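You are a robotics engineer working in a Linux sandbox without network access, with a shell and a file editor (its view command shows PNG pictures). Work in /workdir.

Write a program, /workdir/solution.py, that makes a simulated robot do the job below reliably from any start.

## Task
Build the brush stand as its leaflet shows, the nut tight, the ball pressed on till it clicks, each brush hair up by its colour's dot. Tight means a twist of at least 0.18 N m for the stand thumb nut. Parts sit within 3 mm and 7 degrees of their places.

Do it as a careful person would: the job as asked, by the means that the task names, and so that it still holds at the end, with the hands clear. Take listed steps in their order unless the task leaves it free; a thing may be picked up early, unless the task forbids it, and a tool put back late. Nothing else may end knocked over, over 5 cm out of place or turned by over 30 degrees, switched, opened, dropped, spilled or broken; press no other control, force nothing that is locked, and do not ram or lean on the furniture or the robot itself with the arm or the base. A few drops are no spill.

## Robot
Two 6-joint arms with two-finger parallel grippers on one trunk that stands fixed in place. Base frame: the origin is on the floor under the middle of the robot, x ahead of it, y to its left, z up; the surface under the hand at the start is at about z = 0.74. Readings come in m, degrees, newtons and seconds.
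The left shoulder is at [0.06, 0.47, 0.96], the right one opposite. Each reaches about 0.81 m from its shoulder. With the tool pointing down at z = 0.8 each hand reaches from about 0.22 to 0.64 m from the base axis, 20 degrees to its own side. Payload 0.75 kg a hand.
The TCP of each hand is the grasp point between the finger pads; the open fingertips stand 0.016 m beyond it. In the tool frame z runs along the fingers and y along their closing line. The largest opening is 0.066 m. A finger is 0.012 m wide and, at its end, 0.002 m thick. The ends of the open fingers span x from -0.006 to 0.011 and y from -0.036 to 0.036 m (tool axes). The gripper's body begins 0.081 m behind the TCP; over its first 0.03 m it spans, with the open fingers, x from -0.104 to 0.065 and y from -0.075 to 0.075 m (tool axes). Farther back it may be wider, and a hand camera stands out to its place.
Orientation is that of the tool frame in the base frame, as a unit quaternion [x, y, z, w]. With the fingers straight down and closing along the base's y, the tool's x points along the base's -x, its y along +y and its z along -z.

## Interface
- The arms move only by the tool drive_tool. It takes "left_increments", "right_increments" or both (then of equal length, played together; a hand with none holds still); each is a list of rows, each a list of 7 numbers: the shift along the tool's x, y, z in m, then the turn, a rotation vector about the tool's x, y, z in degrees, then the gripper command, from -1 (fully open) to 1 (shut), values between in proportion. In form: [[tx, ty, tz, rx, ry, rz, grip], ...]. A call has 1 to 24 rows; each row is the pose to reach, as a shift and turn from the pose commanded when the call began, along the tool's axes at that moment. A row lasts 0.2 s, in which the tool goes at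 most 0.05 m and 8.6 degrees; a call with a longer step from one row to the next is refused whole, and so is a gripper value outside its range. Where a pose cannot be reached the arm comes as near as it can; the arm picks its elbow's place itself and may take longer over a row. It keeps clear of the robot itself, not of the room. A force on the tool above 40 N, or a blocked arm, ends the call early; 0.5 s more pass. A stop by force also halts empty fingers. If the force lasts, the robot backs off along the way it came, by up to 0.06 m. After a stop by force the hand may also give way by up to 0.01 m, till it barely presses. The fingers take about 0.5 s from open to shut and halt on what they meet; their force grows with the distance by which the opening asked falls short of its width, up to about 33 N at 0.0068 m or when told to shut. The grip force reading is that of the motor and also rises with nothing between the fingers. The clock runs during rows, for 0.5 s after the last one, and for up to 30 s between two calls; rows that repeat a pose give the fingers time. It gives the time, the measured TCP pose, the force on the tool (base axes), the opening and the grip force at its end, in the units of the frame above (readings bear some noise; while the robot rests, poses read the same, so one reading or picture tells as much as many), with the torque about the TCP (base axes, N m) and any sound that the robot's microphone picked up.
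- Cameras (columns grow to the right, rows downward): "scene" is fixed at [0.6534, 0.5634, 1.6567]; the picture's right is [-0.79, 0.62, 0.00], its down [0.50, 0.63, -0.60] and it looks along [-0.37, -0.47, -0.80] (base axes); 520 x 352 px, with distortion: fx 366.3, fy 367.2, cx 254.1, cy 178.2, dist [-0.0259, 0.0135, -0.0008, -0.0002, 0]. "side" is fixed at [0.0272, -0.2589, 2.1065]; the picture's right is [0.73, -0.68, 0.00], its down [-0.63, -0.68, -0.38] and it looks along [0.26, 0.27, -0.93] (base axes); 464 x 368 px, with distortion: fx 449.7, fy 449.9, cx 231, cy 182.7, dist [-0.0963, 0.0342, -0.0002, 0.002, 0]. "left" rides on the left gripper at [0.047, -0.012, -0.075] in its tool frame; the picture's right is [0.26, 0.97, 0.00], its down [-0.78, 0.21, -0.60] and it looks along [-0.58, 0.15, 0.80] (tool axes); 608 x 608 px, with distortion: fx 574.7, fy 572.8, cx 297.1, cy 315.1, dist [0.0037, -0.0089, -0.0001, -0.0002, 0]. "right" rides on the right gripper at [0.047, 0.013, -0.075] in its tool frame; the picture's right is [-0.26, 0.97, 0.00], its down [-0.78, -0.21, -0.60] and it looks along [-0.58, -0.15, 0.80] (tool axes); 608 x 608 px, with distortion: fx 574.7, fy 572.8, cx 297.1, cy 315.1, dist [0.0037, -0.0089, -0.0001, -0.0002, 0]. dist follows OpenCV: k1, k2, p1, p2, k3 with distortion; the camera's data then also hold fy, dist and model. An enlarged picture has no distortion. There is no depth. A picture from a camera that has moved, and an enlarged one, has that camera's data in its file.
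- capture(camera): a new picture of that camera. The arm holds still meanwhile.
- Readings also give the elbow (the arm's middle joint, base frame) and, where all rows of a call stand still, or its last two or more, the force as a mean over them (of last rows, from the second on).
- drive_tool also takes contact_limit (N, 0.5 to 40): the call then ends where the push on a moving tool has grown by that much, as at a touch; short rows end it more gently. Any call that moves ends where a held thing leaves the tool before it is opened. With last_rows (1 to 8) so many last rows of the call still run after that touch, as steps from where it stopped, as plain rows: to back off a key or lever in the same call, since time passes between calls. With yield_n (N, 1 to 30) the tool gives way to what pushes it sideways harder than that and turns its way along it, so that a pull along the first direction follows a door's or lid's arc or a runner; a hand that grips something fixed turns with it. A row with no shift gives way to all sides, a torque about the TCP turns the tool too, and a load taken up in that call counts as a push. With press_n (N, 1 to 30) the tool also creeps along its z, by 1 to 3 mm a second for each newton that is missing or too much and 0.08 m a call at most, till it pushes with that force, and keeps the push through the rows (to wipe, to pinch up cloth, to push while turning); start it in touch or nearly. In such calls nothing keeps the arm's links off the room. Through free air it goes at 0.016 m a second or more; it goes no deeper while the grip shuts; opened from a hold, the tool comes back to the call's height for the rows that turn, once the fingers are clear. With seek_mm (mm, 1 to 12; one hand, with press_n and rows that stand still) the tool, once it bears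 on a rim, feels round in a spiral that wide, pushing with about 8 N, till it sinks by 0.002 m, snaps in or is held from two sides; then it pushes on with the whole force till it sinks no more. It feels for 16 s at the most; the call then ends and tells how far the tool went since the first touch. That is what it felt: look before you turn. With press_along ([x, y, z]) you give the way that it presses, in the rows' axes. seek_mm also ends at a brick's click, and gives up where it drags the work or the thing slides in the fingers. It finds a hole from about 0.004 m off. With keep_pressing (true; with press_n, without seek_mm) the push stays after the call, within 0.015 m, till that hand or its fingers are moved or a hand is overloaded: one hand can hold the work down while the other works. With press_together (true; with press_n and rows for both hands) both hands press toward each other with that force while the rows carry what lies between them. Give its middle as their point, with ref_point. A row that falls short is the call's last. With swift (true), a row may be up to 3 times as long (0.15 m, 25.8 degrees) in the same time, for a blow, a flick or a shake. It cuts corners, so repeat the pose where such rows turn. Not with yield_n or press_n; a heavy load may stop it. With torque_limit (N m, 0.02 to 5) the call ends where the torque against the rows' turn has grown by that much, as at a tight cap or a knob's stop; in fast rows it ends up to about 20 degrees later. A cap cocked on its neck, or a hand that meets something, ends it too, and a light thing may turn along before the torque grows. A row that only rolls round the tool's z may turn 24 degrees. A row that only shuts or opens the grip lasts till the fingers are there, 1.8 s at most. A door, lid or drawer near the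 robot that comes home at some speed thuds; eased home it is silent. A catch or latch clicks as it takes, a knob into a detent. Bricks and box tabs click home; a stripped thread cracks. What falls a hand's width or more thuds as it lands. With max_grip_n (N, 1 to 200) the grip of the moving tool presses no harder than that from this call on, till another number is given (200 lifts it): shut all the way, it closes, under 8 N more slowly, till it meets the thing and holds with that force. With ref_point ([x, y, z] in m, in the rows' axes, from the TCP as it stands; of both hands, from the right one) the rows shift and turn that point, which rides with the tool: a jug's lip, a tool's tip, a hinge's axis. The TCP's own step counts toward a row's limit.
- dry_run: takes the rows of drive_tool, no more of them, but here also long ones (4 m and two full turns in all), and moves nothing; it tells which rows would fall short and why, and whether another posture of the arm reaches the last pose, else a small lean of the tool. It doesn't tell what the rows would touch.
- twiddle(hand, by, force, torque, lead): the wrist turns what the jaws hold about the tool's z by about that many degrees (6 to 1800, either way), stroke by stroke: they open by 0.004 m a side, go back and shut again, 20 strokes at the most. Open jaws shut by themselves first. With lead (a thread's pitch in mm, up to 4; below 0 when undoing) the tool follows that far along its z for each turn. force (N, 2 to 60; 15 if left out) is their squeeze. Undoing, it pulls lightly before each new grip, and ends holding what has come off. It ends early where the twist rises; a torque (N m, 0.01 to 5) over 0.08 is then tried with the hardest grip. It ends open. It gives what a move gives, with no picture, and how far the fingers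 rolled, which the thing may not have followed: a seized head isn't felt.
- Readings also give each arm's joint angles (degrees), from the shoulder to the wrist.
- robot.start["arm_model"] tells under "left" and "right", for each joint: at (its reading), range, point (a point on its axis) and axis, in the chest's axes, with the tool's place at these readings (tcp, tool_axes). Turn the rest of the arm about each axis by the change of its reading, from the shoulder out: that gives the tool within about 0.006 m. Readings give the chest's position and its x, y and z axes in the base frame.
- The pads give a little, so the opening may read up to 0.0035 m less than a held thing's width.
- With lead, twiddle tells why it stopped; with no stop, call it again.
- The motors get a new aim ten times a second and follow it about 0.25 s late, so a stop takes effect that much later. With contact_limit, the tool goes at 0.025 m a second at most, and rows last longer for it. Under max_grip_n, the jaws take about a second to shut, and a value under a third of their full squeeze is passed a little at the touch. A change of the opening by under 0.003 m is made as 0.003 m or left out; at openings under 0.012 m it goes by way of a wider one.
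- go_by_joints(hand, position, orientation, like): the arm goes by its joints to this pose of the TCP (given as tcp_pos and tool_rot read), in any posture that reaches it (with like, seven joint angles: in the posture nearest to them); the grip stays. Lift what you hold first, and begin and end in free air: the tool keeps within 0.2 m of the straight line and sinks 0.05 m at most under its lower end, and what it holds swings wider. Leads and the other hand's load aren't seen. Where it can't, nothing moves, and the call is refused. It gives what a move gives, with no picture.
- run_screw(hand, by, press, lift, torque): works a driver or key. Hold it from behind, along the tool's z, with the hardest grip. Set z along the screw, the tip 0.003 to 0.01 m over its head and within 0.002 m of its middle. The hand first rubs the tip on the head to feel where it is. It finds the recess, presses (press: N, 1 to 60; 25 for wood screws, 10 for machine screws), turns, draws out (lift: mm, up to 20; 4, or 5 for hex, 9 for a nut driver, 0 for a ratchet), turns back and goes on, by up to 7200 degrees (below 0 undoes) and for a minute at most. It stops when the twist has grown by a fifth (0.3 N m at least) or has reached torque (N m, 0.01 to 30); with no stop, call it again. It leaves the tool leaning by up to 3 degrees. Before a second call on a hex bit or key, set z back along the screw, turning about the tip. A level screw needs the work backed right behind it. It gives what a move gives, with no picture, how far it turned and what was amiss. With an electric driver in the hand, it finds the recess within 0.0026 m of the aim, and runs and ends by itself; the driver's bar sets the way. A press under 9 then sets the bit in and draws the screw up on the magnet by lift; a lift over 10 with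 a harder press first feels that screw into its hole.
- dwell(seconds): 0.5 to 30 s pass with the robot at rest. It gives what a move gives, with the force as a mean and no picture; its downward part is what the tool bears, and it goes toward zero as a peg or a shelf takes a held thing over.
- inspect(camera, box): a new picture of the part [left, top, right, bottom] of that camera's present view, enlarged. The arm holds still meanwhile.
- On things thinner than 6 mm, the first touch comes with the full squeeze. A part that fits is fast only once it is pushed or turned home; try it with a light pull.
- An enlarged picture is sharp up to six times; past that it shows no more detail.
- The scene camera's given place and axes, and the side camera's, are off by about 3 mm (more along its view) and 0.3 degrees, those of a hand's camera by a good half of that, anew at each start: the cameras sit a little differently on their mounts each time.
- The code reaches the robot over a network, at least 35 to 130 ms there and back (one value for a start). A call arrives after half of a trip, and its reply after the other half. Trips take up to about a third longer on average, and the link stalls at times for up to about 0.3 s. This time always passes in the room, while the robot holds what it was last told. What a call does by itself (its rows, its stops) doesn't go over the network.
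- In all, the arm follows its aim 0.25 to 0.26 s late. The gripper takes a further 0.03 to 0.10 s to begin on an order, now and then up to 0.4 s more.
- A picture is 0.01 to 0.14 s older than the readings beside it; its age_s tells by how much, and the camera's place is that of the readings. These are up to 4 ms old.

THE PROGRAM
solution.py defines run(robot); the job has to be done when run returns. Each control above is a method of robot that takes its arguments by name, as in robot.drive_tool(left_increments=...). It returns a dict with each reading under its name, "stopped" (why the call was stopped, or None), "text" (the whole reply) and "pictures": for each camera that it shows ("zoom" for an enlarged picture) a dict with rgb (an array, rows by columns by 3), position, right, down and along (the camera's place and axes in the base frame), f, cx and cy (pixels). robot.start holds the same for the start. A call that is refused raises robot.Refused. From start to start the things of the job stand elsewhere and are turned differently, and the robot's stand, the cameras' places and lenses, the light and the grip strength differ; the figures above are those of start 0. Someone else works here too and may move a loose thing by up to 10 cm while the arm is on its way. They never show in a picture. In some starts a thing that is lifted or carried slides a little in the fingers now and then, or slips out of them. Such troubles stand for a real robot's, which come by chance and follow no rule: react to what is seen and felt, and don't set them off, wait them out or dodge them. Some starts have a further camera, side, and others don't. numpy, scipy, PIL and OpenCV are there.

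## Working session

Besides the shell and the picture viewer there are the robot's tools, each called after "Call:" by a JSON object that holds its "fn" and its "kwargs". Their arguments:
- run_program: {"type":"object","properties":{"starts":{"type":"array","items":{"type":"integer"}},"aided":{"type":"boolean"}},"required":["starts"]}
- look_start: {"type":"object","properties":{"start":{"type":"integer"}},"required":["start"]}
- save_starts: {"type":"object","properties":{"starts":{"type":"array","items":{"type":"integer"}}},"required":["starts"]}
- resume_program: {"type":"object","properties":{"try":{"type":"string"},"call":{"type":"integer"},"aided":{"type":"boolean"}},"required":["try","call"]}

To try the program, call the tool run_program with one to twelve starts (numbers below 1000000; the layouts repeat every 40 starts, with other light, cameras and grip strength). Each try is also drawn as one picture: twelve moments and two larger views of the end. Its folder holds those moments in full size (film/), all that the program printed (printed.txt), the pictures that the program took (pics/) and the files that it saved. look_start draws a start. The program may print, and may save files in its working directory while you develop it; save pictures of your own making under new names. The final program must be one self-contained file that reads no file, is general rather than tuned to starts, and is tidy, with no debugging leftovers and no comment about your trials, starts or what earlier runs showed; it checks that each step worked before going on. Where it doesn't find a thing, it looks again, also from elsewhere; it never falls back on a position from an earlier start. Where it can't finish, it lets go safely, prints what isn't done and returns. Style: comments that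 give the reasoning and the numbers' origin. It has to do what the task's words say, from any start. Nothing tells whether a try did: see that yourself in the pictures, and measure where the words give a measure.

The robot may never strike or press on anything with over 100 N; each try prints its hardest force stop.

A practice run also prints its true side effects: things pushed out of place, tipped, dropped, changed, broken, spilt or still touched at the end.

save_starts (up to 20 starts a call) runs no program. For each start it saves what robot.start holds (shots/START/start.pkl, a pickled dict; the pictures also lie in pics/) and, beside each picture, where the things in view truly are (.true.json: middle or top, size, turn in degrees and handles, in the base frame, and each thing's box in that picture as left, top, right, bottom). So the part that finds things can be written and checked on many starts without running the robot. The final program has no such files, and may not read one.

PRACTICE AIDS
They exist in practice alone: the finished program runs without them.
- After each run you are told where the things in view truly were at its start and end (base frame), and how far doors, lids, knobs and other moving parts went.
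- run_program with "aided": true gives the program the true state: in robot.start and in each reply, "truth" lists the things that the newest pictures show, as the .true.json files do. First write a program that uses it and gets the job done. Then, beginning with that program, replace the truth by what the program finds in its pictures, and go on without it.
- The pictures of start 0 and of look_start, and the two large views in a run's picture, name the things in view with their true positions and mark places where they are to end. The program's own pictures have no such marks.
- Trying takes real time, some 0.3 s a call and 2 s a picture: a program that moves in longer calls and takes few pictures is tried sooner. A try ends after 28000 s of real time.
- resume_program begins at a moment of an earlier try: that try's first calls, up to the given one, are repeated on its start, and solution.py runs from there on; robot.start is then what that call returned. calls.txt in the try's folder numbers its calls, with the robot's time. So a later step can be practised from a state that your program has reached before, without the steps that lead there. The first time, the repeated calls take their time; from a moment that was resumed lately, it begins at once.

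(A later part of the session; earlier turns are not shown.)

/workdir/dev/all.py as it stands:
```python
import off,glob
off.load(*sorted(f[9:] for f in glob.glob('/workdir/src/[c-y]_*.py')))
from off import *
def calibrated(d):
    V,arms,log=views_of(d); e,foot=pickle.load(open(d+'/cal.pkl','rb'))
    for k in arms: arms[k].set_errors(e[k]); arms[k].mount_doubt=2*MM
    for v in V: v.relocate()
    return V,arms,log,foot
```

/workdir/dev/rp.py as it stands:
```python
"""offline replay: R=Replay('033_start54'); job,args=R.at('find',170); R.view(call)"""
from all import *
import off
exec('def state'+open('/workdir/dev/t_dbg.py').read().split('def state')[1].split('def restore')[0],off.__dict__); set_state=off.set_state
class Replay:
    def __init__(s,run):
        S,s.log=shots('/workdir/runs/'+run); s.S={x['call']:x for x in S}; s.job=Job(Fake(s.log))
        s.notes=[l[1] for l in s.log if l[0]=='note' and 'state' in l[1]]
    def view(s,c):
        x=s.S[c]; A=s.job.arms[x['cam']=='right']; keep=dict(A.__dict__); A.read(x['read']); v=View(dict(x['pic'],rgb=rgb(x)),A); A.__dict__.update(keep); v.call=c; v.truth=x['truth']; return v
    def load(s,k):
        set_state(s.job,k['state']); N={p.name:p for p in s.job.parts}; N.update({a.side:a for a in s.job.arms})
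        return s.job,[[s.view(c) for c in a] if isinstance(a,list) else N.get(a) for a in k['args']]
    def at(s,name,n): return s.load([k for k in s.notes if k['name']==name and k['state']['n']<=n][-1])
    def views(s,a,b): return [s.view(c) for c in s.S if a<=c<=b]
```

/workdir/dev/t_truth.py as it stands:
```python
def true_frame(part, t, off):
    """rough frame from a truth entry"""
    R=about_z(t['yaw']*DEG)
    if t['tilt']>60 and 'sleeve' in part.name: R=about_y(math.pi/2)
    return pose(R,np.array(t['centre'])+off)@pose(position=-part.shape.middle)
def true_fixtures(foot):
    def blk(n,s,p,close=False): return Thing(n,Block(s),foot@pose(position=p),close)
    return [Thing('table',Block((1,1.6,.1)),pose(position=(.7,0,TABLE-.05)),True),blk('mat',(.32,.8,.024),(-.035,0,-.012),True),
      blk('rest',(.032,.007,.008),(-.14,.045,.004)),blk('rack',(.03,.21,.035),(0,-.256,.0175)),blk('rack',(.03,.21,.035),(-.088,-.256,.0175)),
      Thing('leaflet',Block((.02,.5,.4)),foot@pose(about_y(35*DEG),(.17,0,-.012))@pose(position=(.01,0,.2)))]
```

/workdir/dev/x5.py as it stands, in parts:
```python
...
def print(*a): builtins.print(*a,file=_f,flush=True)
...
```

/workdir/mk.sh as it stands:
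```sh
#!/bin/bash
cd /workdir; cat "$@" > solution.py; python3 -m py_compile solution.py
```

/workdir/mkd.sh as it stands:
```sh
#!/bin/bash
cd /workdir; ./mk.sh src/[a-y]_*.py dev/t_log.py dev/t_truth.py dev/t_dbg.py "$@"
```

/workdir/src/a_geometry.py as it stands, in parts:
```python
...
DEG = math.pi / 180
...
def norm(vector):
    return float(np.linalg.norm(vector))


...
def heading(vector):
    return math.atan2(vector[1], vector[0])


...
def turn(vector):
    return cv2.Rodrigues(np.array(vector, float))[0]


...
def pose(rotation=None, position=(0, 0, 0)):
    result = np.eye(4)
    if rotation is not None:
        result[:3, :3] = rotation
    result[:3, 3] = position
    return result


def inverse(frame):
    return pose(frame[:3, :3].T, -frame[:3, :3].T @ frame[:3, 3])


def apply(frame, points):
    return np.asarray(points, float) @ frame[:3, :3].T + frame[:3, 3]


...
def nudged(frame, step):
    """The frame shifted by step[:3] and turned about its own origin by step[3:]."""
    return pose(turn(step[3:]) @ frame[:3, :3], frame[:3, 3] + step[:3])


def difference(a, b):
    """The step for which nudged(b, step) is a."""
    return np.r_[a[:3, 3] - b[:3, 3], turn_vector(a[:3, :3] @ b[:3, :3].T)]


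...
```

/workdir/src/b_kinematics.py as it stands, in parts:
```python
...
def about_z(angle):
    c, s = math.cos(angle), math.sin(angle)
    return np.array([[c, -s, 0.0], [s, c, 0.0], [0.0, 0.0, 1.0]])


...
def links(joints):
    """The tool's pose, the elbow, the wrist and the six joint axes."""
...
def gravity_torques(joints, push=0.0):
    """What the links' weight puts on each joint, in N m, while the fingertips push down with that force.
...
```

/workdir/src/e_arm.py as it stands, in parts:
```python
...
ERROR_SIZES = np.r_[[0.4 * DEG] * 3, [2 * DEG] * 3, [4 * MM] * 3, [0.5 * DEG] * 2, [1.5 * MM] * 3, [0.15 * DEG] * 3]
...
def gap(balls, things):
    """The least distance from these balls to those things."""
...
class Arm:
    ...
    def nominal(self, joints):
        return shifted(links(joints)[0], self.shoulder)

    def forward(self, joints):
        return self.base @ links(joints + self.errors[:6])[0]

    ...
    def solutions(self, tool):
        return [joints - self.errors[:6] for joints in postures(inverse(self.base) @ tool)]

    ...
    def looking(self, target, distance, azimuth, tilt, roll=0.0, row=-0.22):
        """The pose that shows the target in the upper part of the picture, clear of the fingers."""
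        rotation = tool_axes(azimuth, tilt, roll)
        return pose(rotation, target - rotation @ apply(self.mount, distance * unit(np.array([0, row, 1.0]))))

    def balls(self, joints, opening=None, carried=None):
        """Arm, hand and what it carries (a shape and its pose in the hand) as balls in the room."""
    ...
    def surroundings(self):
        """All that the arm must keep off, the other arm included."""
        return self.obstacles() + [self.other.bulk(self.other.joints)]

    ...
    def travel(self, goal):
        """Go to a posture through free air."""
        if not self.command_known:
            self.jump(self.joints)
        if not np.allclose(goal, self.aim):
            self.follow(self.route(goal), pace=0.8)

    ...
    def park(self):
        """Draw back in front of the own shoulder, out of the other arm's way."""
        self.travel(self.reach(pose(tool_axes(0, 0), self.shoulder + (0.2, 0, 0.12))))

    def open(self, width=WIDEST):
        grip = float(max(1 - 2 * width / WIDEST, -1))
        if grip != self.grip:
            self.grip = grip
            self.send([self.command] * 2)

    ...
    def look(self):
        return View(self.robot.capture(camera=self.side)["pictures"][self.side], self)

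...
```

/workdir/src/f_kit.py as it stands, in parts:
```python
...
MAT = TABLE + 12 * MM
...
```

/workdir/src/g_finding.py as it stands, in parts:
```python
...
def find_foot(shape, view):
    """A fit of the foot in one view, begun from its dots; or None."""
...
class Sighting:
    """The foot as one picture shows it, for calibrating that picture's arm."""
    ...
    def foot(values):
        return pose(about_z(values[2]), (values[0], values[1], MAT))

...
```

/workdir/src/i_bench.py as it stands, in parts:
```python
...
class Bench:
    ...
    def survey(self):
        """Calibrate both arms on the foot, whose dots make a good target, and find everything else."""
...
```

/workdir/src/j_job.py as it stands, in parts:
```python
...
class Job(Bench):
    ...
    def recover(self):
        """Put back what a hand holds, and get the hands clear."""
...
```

```bash
cd /workdir && cut -c1-150 runs/035_start42/out.txt | tr -s ' ' | grep -E "TROUBLE|SLID|PLAN|lower|REFUS" | head -16;  cut -c1-150 runs/035_start42/out.txt | tr -s ' ' | sed -n '/DONE fit washer/,$p' | head -20; echo;  cut -c1-150 runs/035_start54/out.txt | tr -s ' ' | sed -n '/DONE fit drip/,$p' | head -9
```

```text
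[75] PLAN drip dish left slant 50 strain 0.4 0.3 crowd 0.0 0.0 cpu 0
[112] lower True 18 calls -0.2 [ 0.5 -0.1]
[177] PLAN short sleeve left slant 48 strain 0.4 0.4 crowd 0.0 0.0 cpu 0
[209] lower True 15 calls -0.1 [ 0.2 -1.4]
[220] PLAN socket disc left slant 32 strain 0.3 0.2 crowd 0.0 0.0 cpu 0
[253] lower True 14 calls -0.0 [ 0.4 -0.3]
[285] PLAN long sleeve left slant 60 strain 0.1 0.1 crowd 0.0 0.0 HALT [ 0.322 -0.006] lean 0 cpu 8
[301] lower True 1 calls -0.1 [-145.4 -122.9]
[314] PLAN long sleeve left slant 25 strain 0.1 0.0 crowd 0.0 0.0 cpu 0
[344] lower True 11 calls -0.1 [-0. -0.4]
[355] PLAN guide disc left slant 25 strain 0.2 0.0 crowd 0.0 0.0 cpu 0
[381] lower True 7 calls 0.4 [ 0.1 -0.4]
[392] PLAN washer left slant 10 strain 0.1 0.0 crowd 0.0 0.0 cpu 0
[414] lower True 4 calls -0.8 [-0.4 -1.1]
[425] PLAN thumb nut left slant 18 shallow strain 0.1 0.0 crowd 0.0 0.0 cpu 3
[436] TROUBLE in travel : stopped in row 5 (left hand): the held thing left the tool; the commanded pose is now the measured one []
[417] DONE fit washer
[425] confirm thumb nut True 0.30 err [3.2, -0.7, -2.5] lean 1/T0 cpu 3
[425] PLAN thumb nut left slant 18 shallow strain 0.1 0.0 crowd 0.0 0.0 cpu 3
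[428] measure 0.90/136 err [0.1, -2.5, -0.2] lean 0/T0 h -122.2
[431] measure 0.91/275 err [-0.2, -2.4, 0.0] lean 0/T0 h -122.0
[435] picked 24.6 [27.2]
[436] STOPPED drive_tool stopped in row 5 (left hand): the held thing left the tool; the commanded pose is now the measured one
[436] TROUBLE in travel : stopped in row 5 (left hand): the held thing left the tool; the commanded pose is now the measured one []
[440] DONE recover
[449] confirm thumb nut False 0.13 err [19.6, -36.1, 14.1] lean 90/T180 cpu 4
[459] FIND cpu 2 missing [] [('thumb nut', 'err [1.1, -2.7, -2.4] lean 16/T180')]
[467] confirm thumb nut True 0.27 err [-0.9, -2.3, -2.6] lean 180/T180 cpu 3
[467] TROUBLE in plan : no grip reaches the thumb nut []
[469] DONE recover
[495] FIND cpu 6 missing [] []
[495] DONE take_stock
[503] confirm thumb nut True 0.51 err [-1.0, -2.6, -4.0] lean 0/T180 cpu 3
[503] TROUBLE in plan : no grip reaches the thumb nut []
[505] DONE recover
[512] confirm thumb nut True 0.37 err [-0.6, -2.0, -3.7] lean 0/T180 cpu 3

[110] DONE fit drip dish
[120] confirm short sleeve True 0.46 err [0.3, -0.3, 0.3] lean 0/T0 cpu 4
[120] PLAN short sleeve left slant 48 strain 0.8 0.3 crowd 0.0 0.0 cpu 0
[125] TROUBLE in measure : the short sleeve is not where it should be [0.08, 0.1]
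[127] DONE recover
[137] confirm short sleeve False 0.02 err [-79.4, 33.0, 0.7] lean 35/T0 cpu 4
[147] FIND cpu 2 missing [] [('short sleeve', 'err [0.3, 0.3, -0.8] lean 0/T0')]
[154] confirm short sleeve True 0.57 err [-0.2, 0.0, 0.4] lean 0/T0 cpu 3
[154] TROUBLE in plan : no grip reaches the short sleeve []
```

```bash
cd /workdir && cat > dev/t12.py <<'E'
def main(robot):
    job=Job(robot); job.survey(); rng=np.random.default_rng(5); target=apply(job.foot.frame,.04*Z)
    for arm in job.arms:
        n=0; things=arm.surroundings()
        for d,az,t,r in rng.uniform((.2,-85,-15,-90),(.36,85,60,90),(5000,4)):
            S=arm.solutions(arm.looking(target,d,heading(target-arm.shoulder)+az*DEG,t*DEG,r*DEG,row=-.1))
            if not S: continue
            q=S[rng.integers(len(S))]
            if gap(arm.balls(q),things)<.025 or (arm.forward(q)@arm.mount)[2,3]<MAT+.11: continue
            try: arm.travel(q)
            except Trouble: continue
            arm.look(); n+=1
            if n==50: break
        arm.park()
    job.recover()
E
./mkd.sh dev/t12.py
```

```text
(no output)
```

Call:
{"fn": "run_program", "kwargs": {"starts": [3,11], "aided": true}}

```text
start 3: the program ran to its end; ended at 736 s after 319 calls; force stops 0; side effects: none; picture: runs/036_start3/film.png
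truly, at the start (base frame, m): brush stand foot middle [0.465, 0.01, 0.825], turned -90.0 degrees; drip dish middle [0.36, 0.185, 0.76], turned -90.0 degrees; short sleeve middle [0.466, 0.244, 0.759], turned -91.0 degrees; socket disc middle [0.317, 0.39, 0.763], turned 142.0 degrees; long sleeve middle [0.621, 0.242, 0.751], turned 89.0 degrees; guide disc middle [0.537, 0.332, 0.761], turned -93.0 degrees; fibre washer middle [0.325, 0.055, 0.761], turned -90.0 degrees; red-handled brush middle [0.467, -0.219, 0.847], turned -90.0 degrees; orange-handled brush middle [0.377, -0.275, 0.847], turned -90.0 degrees; yellow-handled brush middle [0.465, -0.329, 0.847], turned -90.0 degrees; green-handled brush middle [0.377, -0.163, 0.847], turned -90.0 degrees; blue-handled brush middle [0.377, -0.327, 0.847], turned -90.0 degrees; purple-handled brush middle [0.467, -0.163, 0.847], turned -90.0 degrees; black-handled brush middle [0.377, -0.219, 0.847], turned -90.0 degrees; white-handled brush middle [0.465, -0.273, 0.847], turned -90.0 degrees; stand thumb nut middle [0.325, -0.01, 0.759], turned -90.0 degrees
truly, at the end (base frame, m): brush stand foot middle [0.465, 0.01, 0.825], turned -90.0 degrees; drip dish middle [0.36, 0.185, 0.76], turned -90.0 degrees; short sleeve middle [0.466, 0.244, 0.759], turned -91.0 degrees; socket disc middle [0.317, 0.39, 0.763], turned 142.0 degrees; long sleeve middle [0.621, 0.242, 0.751], turned 89.0 degrees; guide disc middle [0.537, 0.332, 0.761], turned -93.0 degrees; fibre washer middle [0.325, 0.055, 0.761], turned -90.0 degrees; red-handled brush middle [0.467, -0.219, 0.847], turned -90.0 degrees; orange-handled brush middle [0.377, -0.275, 0.847], turned -90.0 degrees; yellow-handled brush middle [0.465, -0.329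, 0.847], turned -90.0 degrees; green-handled brush middle [0.377, -0.163, 0.847], turned -90.0 degrees; blue-handled brush middle [0.377, -0.327, 0.847], turned -90.0 degrees; purple-handled brush middle [0.467, -0.163, 0.847], turned -90.0 degrees; black-handled brush middle [0.377, -0.219, 0.847], turned -90.0 degrees; white-handled brush middle [0.465, -0.273, 0.847], turned -90.0 degrees; stand thumb nut middle [0.325, -0.01, 0.759], turned -90.0 degrees

start 11: the program ran to its end; ended at 785 s after 329 calls; force stops 0; side effects: none; picture: runs/036_start11/film.png
truly, at the start (base frame, m): brush stand foot middle [0.47, 0.0, 0.825], turned -88.0 degrees; drip dish middle [0.359, 0.172, 0.76], turned -88.0 degrees; short sleeve middle [0.607, 0.167, 0.751], turned -88.0 degrees; socket disc middle [0.346, 0.324, 0.763], turned 88.0 degrees; long sleeve middle [0.371, -0.068, 0.769], turned 0.0 degrees; guide disc middle [0.483, 0.296, 0.761], turned -101.0 degrees; fibre washer middle [0.329, 0.04, 0.761], turned -88.0 degrees; red-handled brush middle [0.48, -0.229, 0.847], turned -88.0 degrees; orange-handled brush middle [0.392, -0.288, 0.847], turned -88.0 degrees; yellow-handled brush middle [0.482, -0.339, 0.847], turned -88.0 degrees; green-handled brush middle [0.388, -0.176, 0.847], turned -88.0 degrees; blue-handled brush middle [0.394, -0.339, 0.847], turned -88.0 degrees; purple-handled brush middle [0.478, -0.172, 0.847], turned -88.0 degrees; black-handled brush middle [0.39, -0.231, 0.847], turned -88.0 degrees; white-handled brush middle [0.48, -0.282, 0.847], turned -88.0 degrees; stand thumb nut middle [0.342, 0.081, 0.759], turned 86.0 degrees
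truly, at the end (base frame, m): brush stand foot middle [0.47, 0.0, 0.825], turned -88.0 degrees; drip dish middle [0.359, 0.172, 0.76], turned -88.0 degrees; short sleeve middle [0.607, 0.167, 0.751], turned -88.0 degrees; socket disc middle [0.346, 0.324, 0.763], turned 88.0 degrees; long sleeve middle [0.371, -0.068, 0.769], turned 0.0 degrees; guide disc middle [0.483, 0.296, 0.761], turned -101.0 degrees; fibre washer middle [0.329, 0.04, 0.761], turned -88.0 degrees; red-handled brush middle [0.48, -0.229, 0.847], turned -88.0 degrees; orange-handled brush middle [0.392, -0.288, 0.847], turned -88.0 degrees; yellow-handled brush middle [0.482, -0.339, 0.847], turned -88.0 degrees; green-handled brush middle [0.388, -0.176, 0.847], turned -88.0 degrees; blue-handled brush middle [0.394, -0.339, 0.847], turned -88.0 degrees; purple-handled brush middle [0.478, -0.172, 0.847], turned -88.0 degrees; black-handled brush middle [0.39, -0.231, 0.847], turned -88.0 degrees; white-handled brush middle [0.48, -0.282, 0.847], turned -88.0 degrees; stand thumb nut middle [0.342, 0.081, 0.759], turned 86.0 degrees
```

```bash
cd /workdir && cat runs/036*/out.txt | cut -c1-150; cat > dev/cal5.py <<'E'
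from rp import *
def sightings(run):
    f='/tmp/s_%s.pkl'%run
    if os.path.exists(f): return pickle.load(open(f,'rb'))
    R=Replay(run); job,_=R.load(R.notes[-1]); out=[]; prev={}; trend={}
    last={}
    for n,k,r in R.log:
        if 'left_joint angles' in r:
            for a in job.arms:
                q=np.delete(r[a.side+'_joint angles'],2)*DEG*a.senses
                if a.side in last and abs(q-last[a.side]).max()>.01: trend[a.side]=np.sign(q-last[a.side])
                last[a.side]=q
        elif n=='capture':
            v=R.view(r['call']); fit=find_foot(job.foot.shape,v)
            if fit: s=Sighting(v,fit); out.append(dict(side=v.arm.side,q=v.joints,rel=inverse(v.arm.nominal(v.joints))@v.reported,fc=s.from_camera,W=s.weight,call=r['call'],trend=trend[v.arm.side],tau=gravity_torques(v.joints)))
    res=(out,job.foot.frame,{a.side:(a.shoulder,a.mount) for a in job.arms}); pickle.dump(res,open(f,'wb')); return res
def solve(S,foot,A,extra,sizes,use=lambda s:True):
    sz=np.r_[ERROR_SIZES,sizes]; n=len(sz)
    def seen(s,x):
        e=x[3+n*(s['side']=='right'):][:n]*sz; sh,m=A[s['side']]
        return pose(turn([*e[9:11],0]),sh+e[6:9])@links(s['q']+e[:6]+extra(s,e[17:]))[0]@s['rel']@nudged(m,e[11:17])@s['fc']
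    F=lambda x:pose(about_z(x[2]),(x[0],x[1],MAT)); U=[s for s in S if use(s)]
    x=least_squares(lambda x:np.concatenate([x[3:]]+[s['W']@difference(seen(s,x),F(x)) for s in U]),np.r_[foot[:2,3],heading(foot[:,0]),np.zeros(2*n)],method='lm',xtol=1e-4).x
    D=np.array([difference(seen(s,x),F(x)) for s in S]); M=np.array([norm(s['W']@d) for s,d in zip(S,D)])
    return x[3:].reshape(2,-1)*sz,D,M
MODELS={'none':(lambda s,e:0,[]),'flex':(lambda s,e:e*s['tau'],np.array([.1,.2,.3,1,1,3])*DEG),
 'lash':(lambda s,e:e*np.tanh(s['tau']/.03),[.5*DEG]*6),'trend':(lambda s,e:e*s['trend'],[.5*DEG]*6),'scale':(lambda s,e:e*s['q'],[.02]*6),
 'sin':(lambda s,e:e[:6]*np.sin(s['q'])+e[6:]*np.cos(s['q']),[1*DEG]*12)}
if __name__=='__main__':
  for run in sys.argv[1:]:
    S,foot,A=sightings(run); print(run,len(S))
    e,D,M=solve(S,foot,A,*MODELS['none'],lambda s:s['call']<66); print('survey only',np.percentile(M,[50,90]).round(1),np.percentile(np.linalg.norm(D[:,:3],axis=1)*1e3,[50,90]).round(2))
    for k,m in MODELS.items():
        e,D,M=solve(S,foot,A,*m); print(k,np.percentile(M,[50,90]).round(1),np.percentile(np.linalg.norm(D[:,:3],axis=1)*1e3,[50,90]).round(2),(e[:,17:23]/DEG).round(2).tolist() if k!='none' else (e[:,:6]/DEG).round(1).tolist())
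E
./py dev/cal5.py 036_start3 > /tmp/o1 & ./py dev/cal5.py 036_start11; wait; cat /tmp/o1
```

```text
[64] FIND cpu 21 missing [] []
[64] survey [475.3   -2.47]
[329] DONE recover
[65] FIND cpu 21 missing [] []
[65] survey [464.5   12.97]
[319] DONE recover
036_start11 123
survey only [2.9 6.2] [0.39 1.26]
none [2.1 3.8] [0.3  0.71] [[0.2, -0.0, -0.2, -1.7, 0.7, 0.2], [1.1, 0.0, -0.1, -3.7, -3.1, 2.5]]
flex [2.1 3.6] [0.3  0.69] [[-0.0, 0.0, -0.01, 0.01, 0.03, -0.06], [-0.0, 0.01, -0.05, 0.1, 0.13, 0.05]]
lash [2.1 3.8] [0.3 0.7] [[-0.0, -0.01, -0.15, -0.0, 0.0, -0.01], [-0.0, 0.03, -0.06, 0.0, 0.01, 0.0]]
trend [2.1 3.5] [0.3 0.7] [[-0.0, 0.0, -0.0, -0.0, 0.0, 0.0], [0.0, 0.0, -0.01, -0.01, -0.0, -0.01]]
scale [2.  3.5] [0.29 0.66] [[0.09, 0.1, 0.07, 0.0, 0.05, 0.0], [0.03, 0.04, 0.02, -0.03, 0.0, -0.01]]
sin [2.  3.4] [0.27 0.58] [[0.14, 0.18, -0.08, 0.0, 0.08, 0.0], [-0.26, 0.03, -0.07, -0.06, 0.01, -0.03]]
036_start3 123
survey only [2.3 4. ] [0.36 0.64]
none [2.  3.3] [0.27 0.53] [[-0.1, -0.1, -0.3, 1.5, 1.6, -0.3], [0.4, 0.4, -0.4, 0.1, -0.3, 0.4]]
flex [1.9 3.3] [0.27 0.56] [[0.0, -0.01, 0.01, 0.03, -0.05, -0.1], [-0.0, 0.02, -0.02, 0.01, 0.09, -0.12]]
lash [2.  3.3] [0.28 0.54] [[-0.0, -0.02, -0.17, 0.01, 0.01, -0.01], [0.0, 0.24, -0.23, -0.0, -0.0, -0.01]]
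trend [1.9 3.2] [0.28 0.53] [[-0.0, -0.01, -0.0, -0.01, -0.0, 0.0], [-0.0, 0.01, 0.0, -0.0, -0.01, -0.0]]
scale [1.8 3.3] [0.26 0.54] [[0.04, -0.04, 0.01, -0.01, 0.01, 0.0], [0.08, 0.14, 0.07, -0.0, 0.01, -0.0]]
sin [1.8 3.3] [0.25 0.54] [[0.13, 0.24, -0.08, -0.03, 0.03, -0.0], [0.04, 0.11, 0.01, 0.0, 0.01, -0.0]]
```

```bash
cd /workdir && wc -l src/*.py dev/*.py | tail -60 && cat src/a_geometry.py src/b_kinematics.py
```

```text
   257 src/i_bench.py
   364 src/j_job.py
     4 src/z_run.py
     8 dev/all.py
    17 dev/an.py
    17 dev/b1.py
    23 dev/b2.py
    14 dev/c1.py
     7 dev/c2.py
    38 dev/cal1.py
    44 dev/cal2.py
    39 dev/cal3.py
    39 dev/cal4.py
    34 dev/cal5.py
    23 dev/d1.py
    21 dev/d2.py
    52 dev/dims.py
     7 dev/ed.py
    15 dev/f1.py
    15 dev/f2.py
    11 dev/f3.py
    23 dev/fr1.py
     9 dev/fr2.py
    20 dev/fr3.py
     2 dev/full.py
    22 dev/g1.py
    19 dev/g2.py
    23 dev/k1.py
    16 dev/m1.py
    42 dev/off.py
    31 dev/p1.py
    15 dev/rp.py
    24 dev/t1.py
    20 dev/t10.py
    11 dev/t11.py
    15 dev/t12.py
    24 dev/t2.py
    51 dev/t3.py
     4 dev/t4.py
    20 dev/t5.py
    22 dev/t6.py
    21 dev/t7.py
    16 dev/t8.py
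    21 dev/t9.py
    91 dev/t_arm0.py
     7 dev/t_arm0b.py
    83 dev/t_dbg.py
    59 dev/t_foot.py
    32 dev/t_log.py
    10 dev/t_truth.py
    19 dev/x1.py
    28 dev/x2.py
    32 dev/x3.py
    28 dev/x4.py
    21 dev/x5.py
    35 dev/x6.py
    26 dev/x7.py
    48 dev/x_base.py
    39 dev/x_kin.py
  3593 total
import collections
import contextlib
import functools
import itertools
import math

import cv2
import numpy as np
from scipy.ndimage import gaussian_filter
from scipy.optimize import least_squares
from scipy.spatial.distance import cdist
from scipy.spatial.transform import Rotation

MM = 0.001
DEG = math.pi / 180
X, Y, Z = np.eye(3)


# ---------------------------------------------------------------------------
# Poses (4 x 4 matrices; metres and radians throughout)
# ---------------------------------------------------------------------------

def first(items):
    return items[0]


def norm(vector):
    return float(np.linalg.norm(vector))


def unit(vectors):
    return vectors / np.maximum(np.linalg.norm(vectors, axis=-1, keepdims=True), 1e-12)


def wrap(angle, period=2 * math.pi):
    return (angle + period / 2) % period - period / 2


def heading(vector):
    return math.atan2(vector[1], vector[0])


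def level(azimuth):
    return np.array([math.cos(azimuth), math.sin(azimuth), 0.0])


def between(a, b):
    return math.atan2(norm(np.cross(a, b)), float(np.dot(a, b)))


def turn(vector):
    return cv2.Rodrigues(np.array(vector, float))[0]


def turn_vector(rotation):
    return Rotation.from_matrix(rotation[:3, :3]).as_rotvec()


def swing(a, b):
    """The smallest rotation that takes direction a to direction b."""
    axis = np.cross(a, b)
    if norm(axis) < 1e-9:
        axis = np.cross(a, X if abs(a[0]) < 0.9 else Y)
    return turn(unit(axis) * between(a, b))


def pose(rotation=None, position=(0, 0, 0)):
    result = np.eye(4)
    if rotation is not None:
        result[:3, :3] = rotation
    result[:3, 3] = position
    return result


def inverse(frame):
    return pose(frame[:3, :3].T, -frame[:3, :3].T @ frame[:3, 3])


def apply(frame, points):
    return np.asarray(points, float) @ frame[:3, :3].T + frame[:3, 3]


def shifted(frame, shift):
    return pose(frame[:3, :3], frame[:3, 3] + shift)


def nudged(frame, step):
    """The frame shifted by step[:3] and turned about its own origin by step[3:]."""
    return pose(turn(step[3:]) @ frame[:3, :3], frame[:3, 3] + step[:3])


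def difference(a, b):
    """The step for which nudged(b, step) is a."""
    return np.r_[a[:3, 3] - b[:3, 3], turn_vector(a[:3, :3] @ b[:3, :3].T)]


def grid(sides, step):
    """Points that fill a level rectangle about the origin, indexed by x and y."""
    xs, ys = (step * np.arange(-(side / 2 // step), side / 2 // step + 1) for side in sides)
    return np.stack(np.broadcast_arrays(xs[:, None], ys[None], 0.0), -1)


def tool_axes(azimuth, tilt, roll=0.0):
    """Fingers down, then raised by tilt towards azimuth; the camera is on the near side."""
    return turn(azimuth * Z) @ turn(-tilt * Y) @ np.diag([-1.0, 1.0, -1.0]) @ turn(roll * Z)


# ---------------------------------------------------------------------------
# The arm's kinematics, about its shoulder (lengths and ranges: arm_model)
# ---------------------------------------------------------------------------

UPPER_ARM = np.array([0.05955, 0.0, 0.3])
FOREARM = 0.3
HAND = 0.1997
WIDEST = 0.066
FINGER_TIP = 16 * MM
FINGER_MIDDLE = 2.7 * MM
# The stretched arm spans 0.606 m; the last 5 mm are left for corrections.
LONGEST_SPAN = 0.601
# The joints' ranges, less 3 degrees for the same purpose.
LOWEST = np.array([-172, -101, 5, -172, -102, -172]) * DEG
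HIGHEST = np.array([172, 67, 175, 172, 123, 172]) * DEG


def about_z(angle):
    c, s = math.cos(angle), math.sin(angle)
    return np.array([[c, -s, 0.0], [s, c, 0.0], [0.0, 0.0, 1.0]])


def about_y(angle):
    c, s = math.cos(angle), math.sin(angle)
    return np.array([[c, 0.0, s], [0.0, 1.0, 0.0], [-s, 0.0, c]])


def links(joints):
    """The tool's pose, the elbow, the wrist and the six joint axes."""
    waist = about_z(joints[0])
    upper = waist @ about_y(joints[1])
    fore = upper @ about_y(joints[2]) @ about_z(joints[3])
    hand = fore @ about_y(joints[4]) @ about_z(joints[5])
    elbow = upper @ UPPER_ARM
    wrist = elbow + FOREARM * fore[:, 2]
    axes = np.array([Z, waist[:, 1], waist[:, 1], fore[:, 2], fore[:, 1], hand[:, 2]])
    return pose(hand, wrist + HAND * hand[:, 2]), elbow, wrist, axes


def postures(tool):
    """The elbow-up postures (none, one or two) that put the tool at this pose."""
    x, y, z = tool[:3, 3] - HAND * tool[:3, 2]
    out = math.hypot(x, y)
    span = math.hypot(out, z)
    if span > LONGEST_SPAN or out < 0.07:
        return []
    upper, crook = math.hypot(UPPER_ARM[0], UPPER_ARM[2]), math.atan2(UPPER_ARM[0], UPPER_ARM[2])
    bend = math.acos((span ** 2 - upper ** 2 - FOREARM ** 2) / (2 * upper * FOREARM))
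    waist = math.atan2(y, x)
    shoulder = math.atan2(out, z) - math.atan2(FOREARM * math.sin(bend), upper + FOREARM * math.cos(bend)) - crook
    elbow = bend + crook
    rest = (about_z(waist) @ about_y(shoulder + elbow)).T @ tool[:3, :3]
    roll, pitch = math.atan2(rest[1, 2], rest[0, 2]), math.acos(max(-1.0, min(1.0, rest[2, 2])))
    spin = math.atan2(rest[2, 1], -rest[2, 0])
    both = (np.array([waist, shoulder, elbow, roll, pitch, spin]),
            np.array([waist, shoulder, elbow, wrap(roll + math.pi), -pitch, wrap(spin + math.pi)]))
    return [joints for joints in both if (joints > LOWEST).all() and (joints < HIGHEST).all()]


def sparing_wrist(corners):
    """A way through these postures on which only the wrist's pitch moves while that is under 10 degrees.

    The robot is given poses, and near a straight wrist these don't tell how the forearm is to roll.
    """
    def bent(joints, like):
        sense = math.copysign(1, like[4])
        return np.r_[joints[:4], sense * max(sense * joints[4], 10 * DEG), joints[5]]

    way = [corners[0]]
    for a, b in zip(corners, corners[1:]):
        crossing = [bent(a + (b - a) * a[4] / (a[4] - b[4]), end) for end in (a, b)] if a[4] * b[4] < 0 else []
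        for joints in (bent(a, a), *crossing, bent(b, b), b):
            if not np.array_equal(joints, way[-1]):
                way.append(joints)
    return way


def gravity_torques(joints, push=0.0):
    """What the links' weight puts on each joint, in N m, while the fingertips push down with that force.

    The masses are those usual for an arm of this size.
    """
    tool, elbow, wrist, axes = links(joints)
    weights = np.r_[9.81 * np.array([0.0, 0.79, 0.32, 0.41, 0.115, 0.59]), -push]
    middles = np.array([0 * elbow, 0.69 * elbow, elbow + 0.35 * (wrist - elbow), elbow + 0.84 * (wrist - elbow),
                        *apply(tool, [(0, 0, -0.153), (-0.024, 0, -0.078), (FINGER_MIDDLE, 0, FINGER_TIP)])])
    pivots = np.array([0 * elbow, 0 * elbow, elbow, wrist, wrist, wrist])
    levers = np.array([weights[k:] @ (middles[k:] - pivots[k]) for k in range(6)])
    return axes[:, 1] * levers[:, 0] - axes[:, 0] * levers[:, 1]
```

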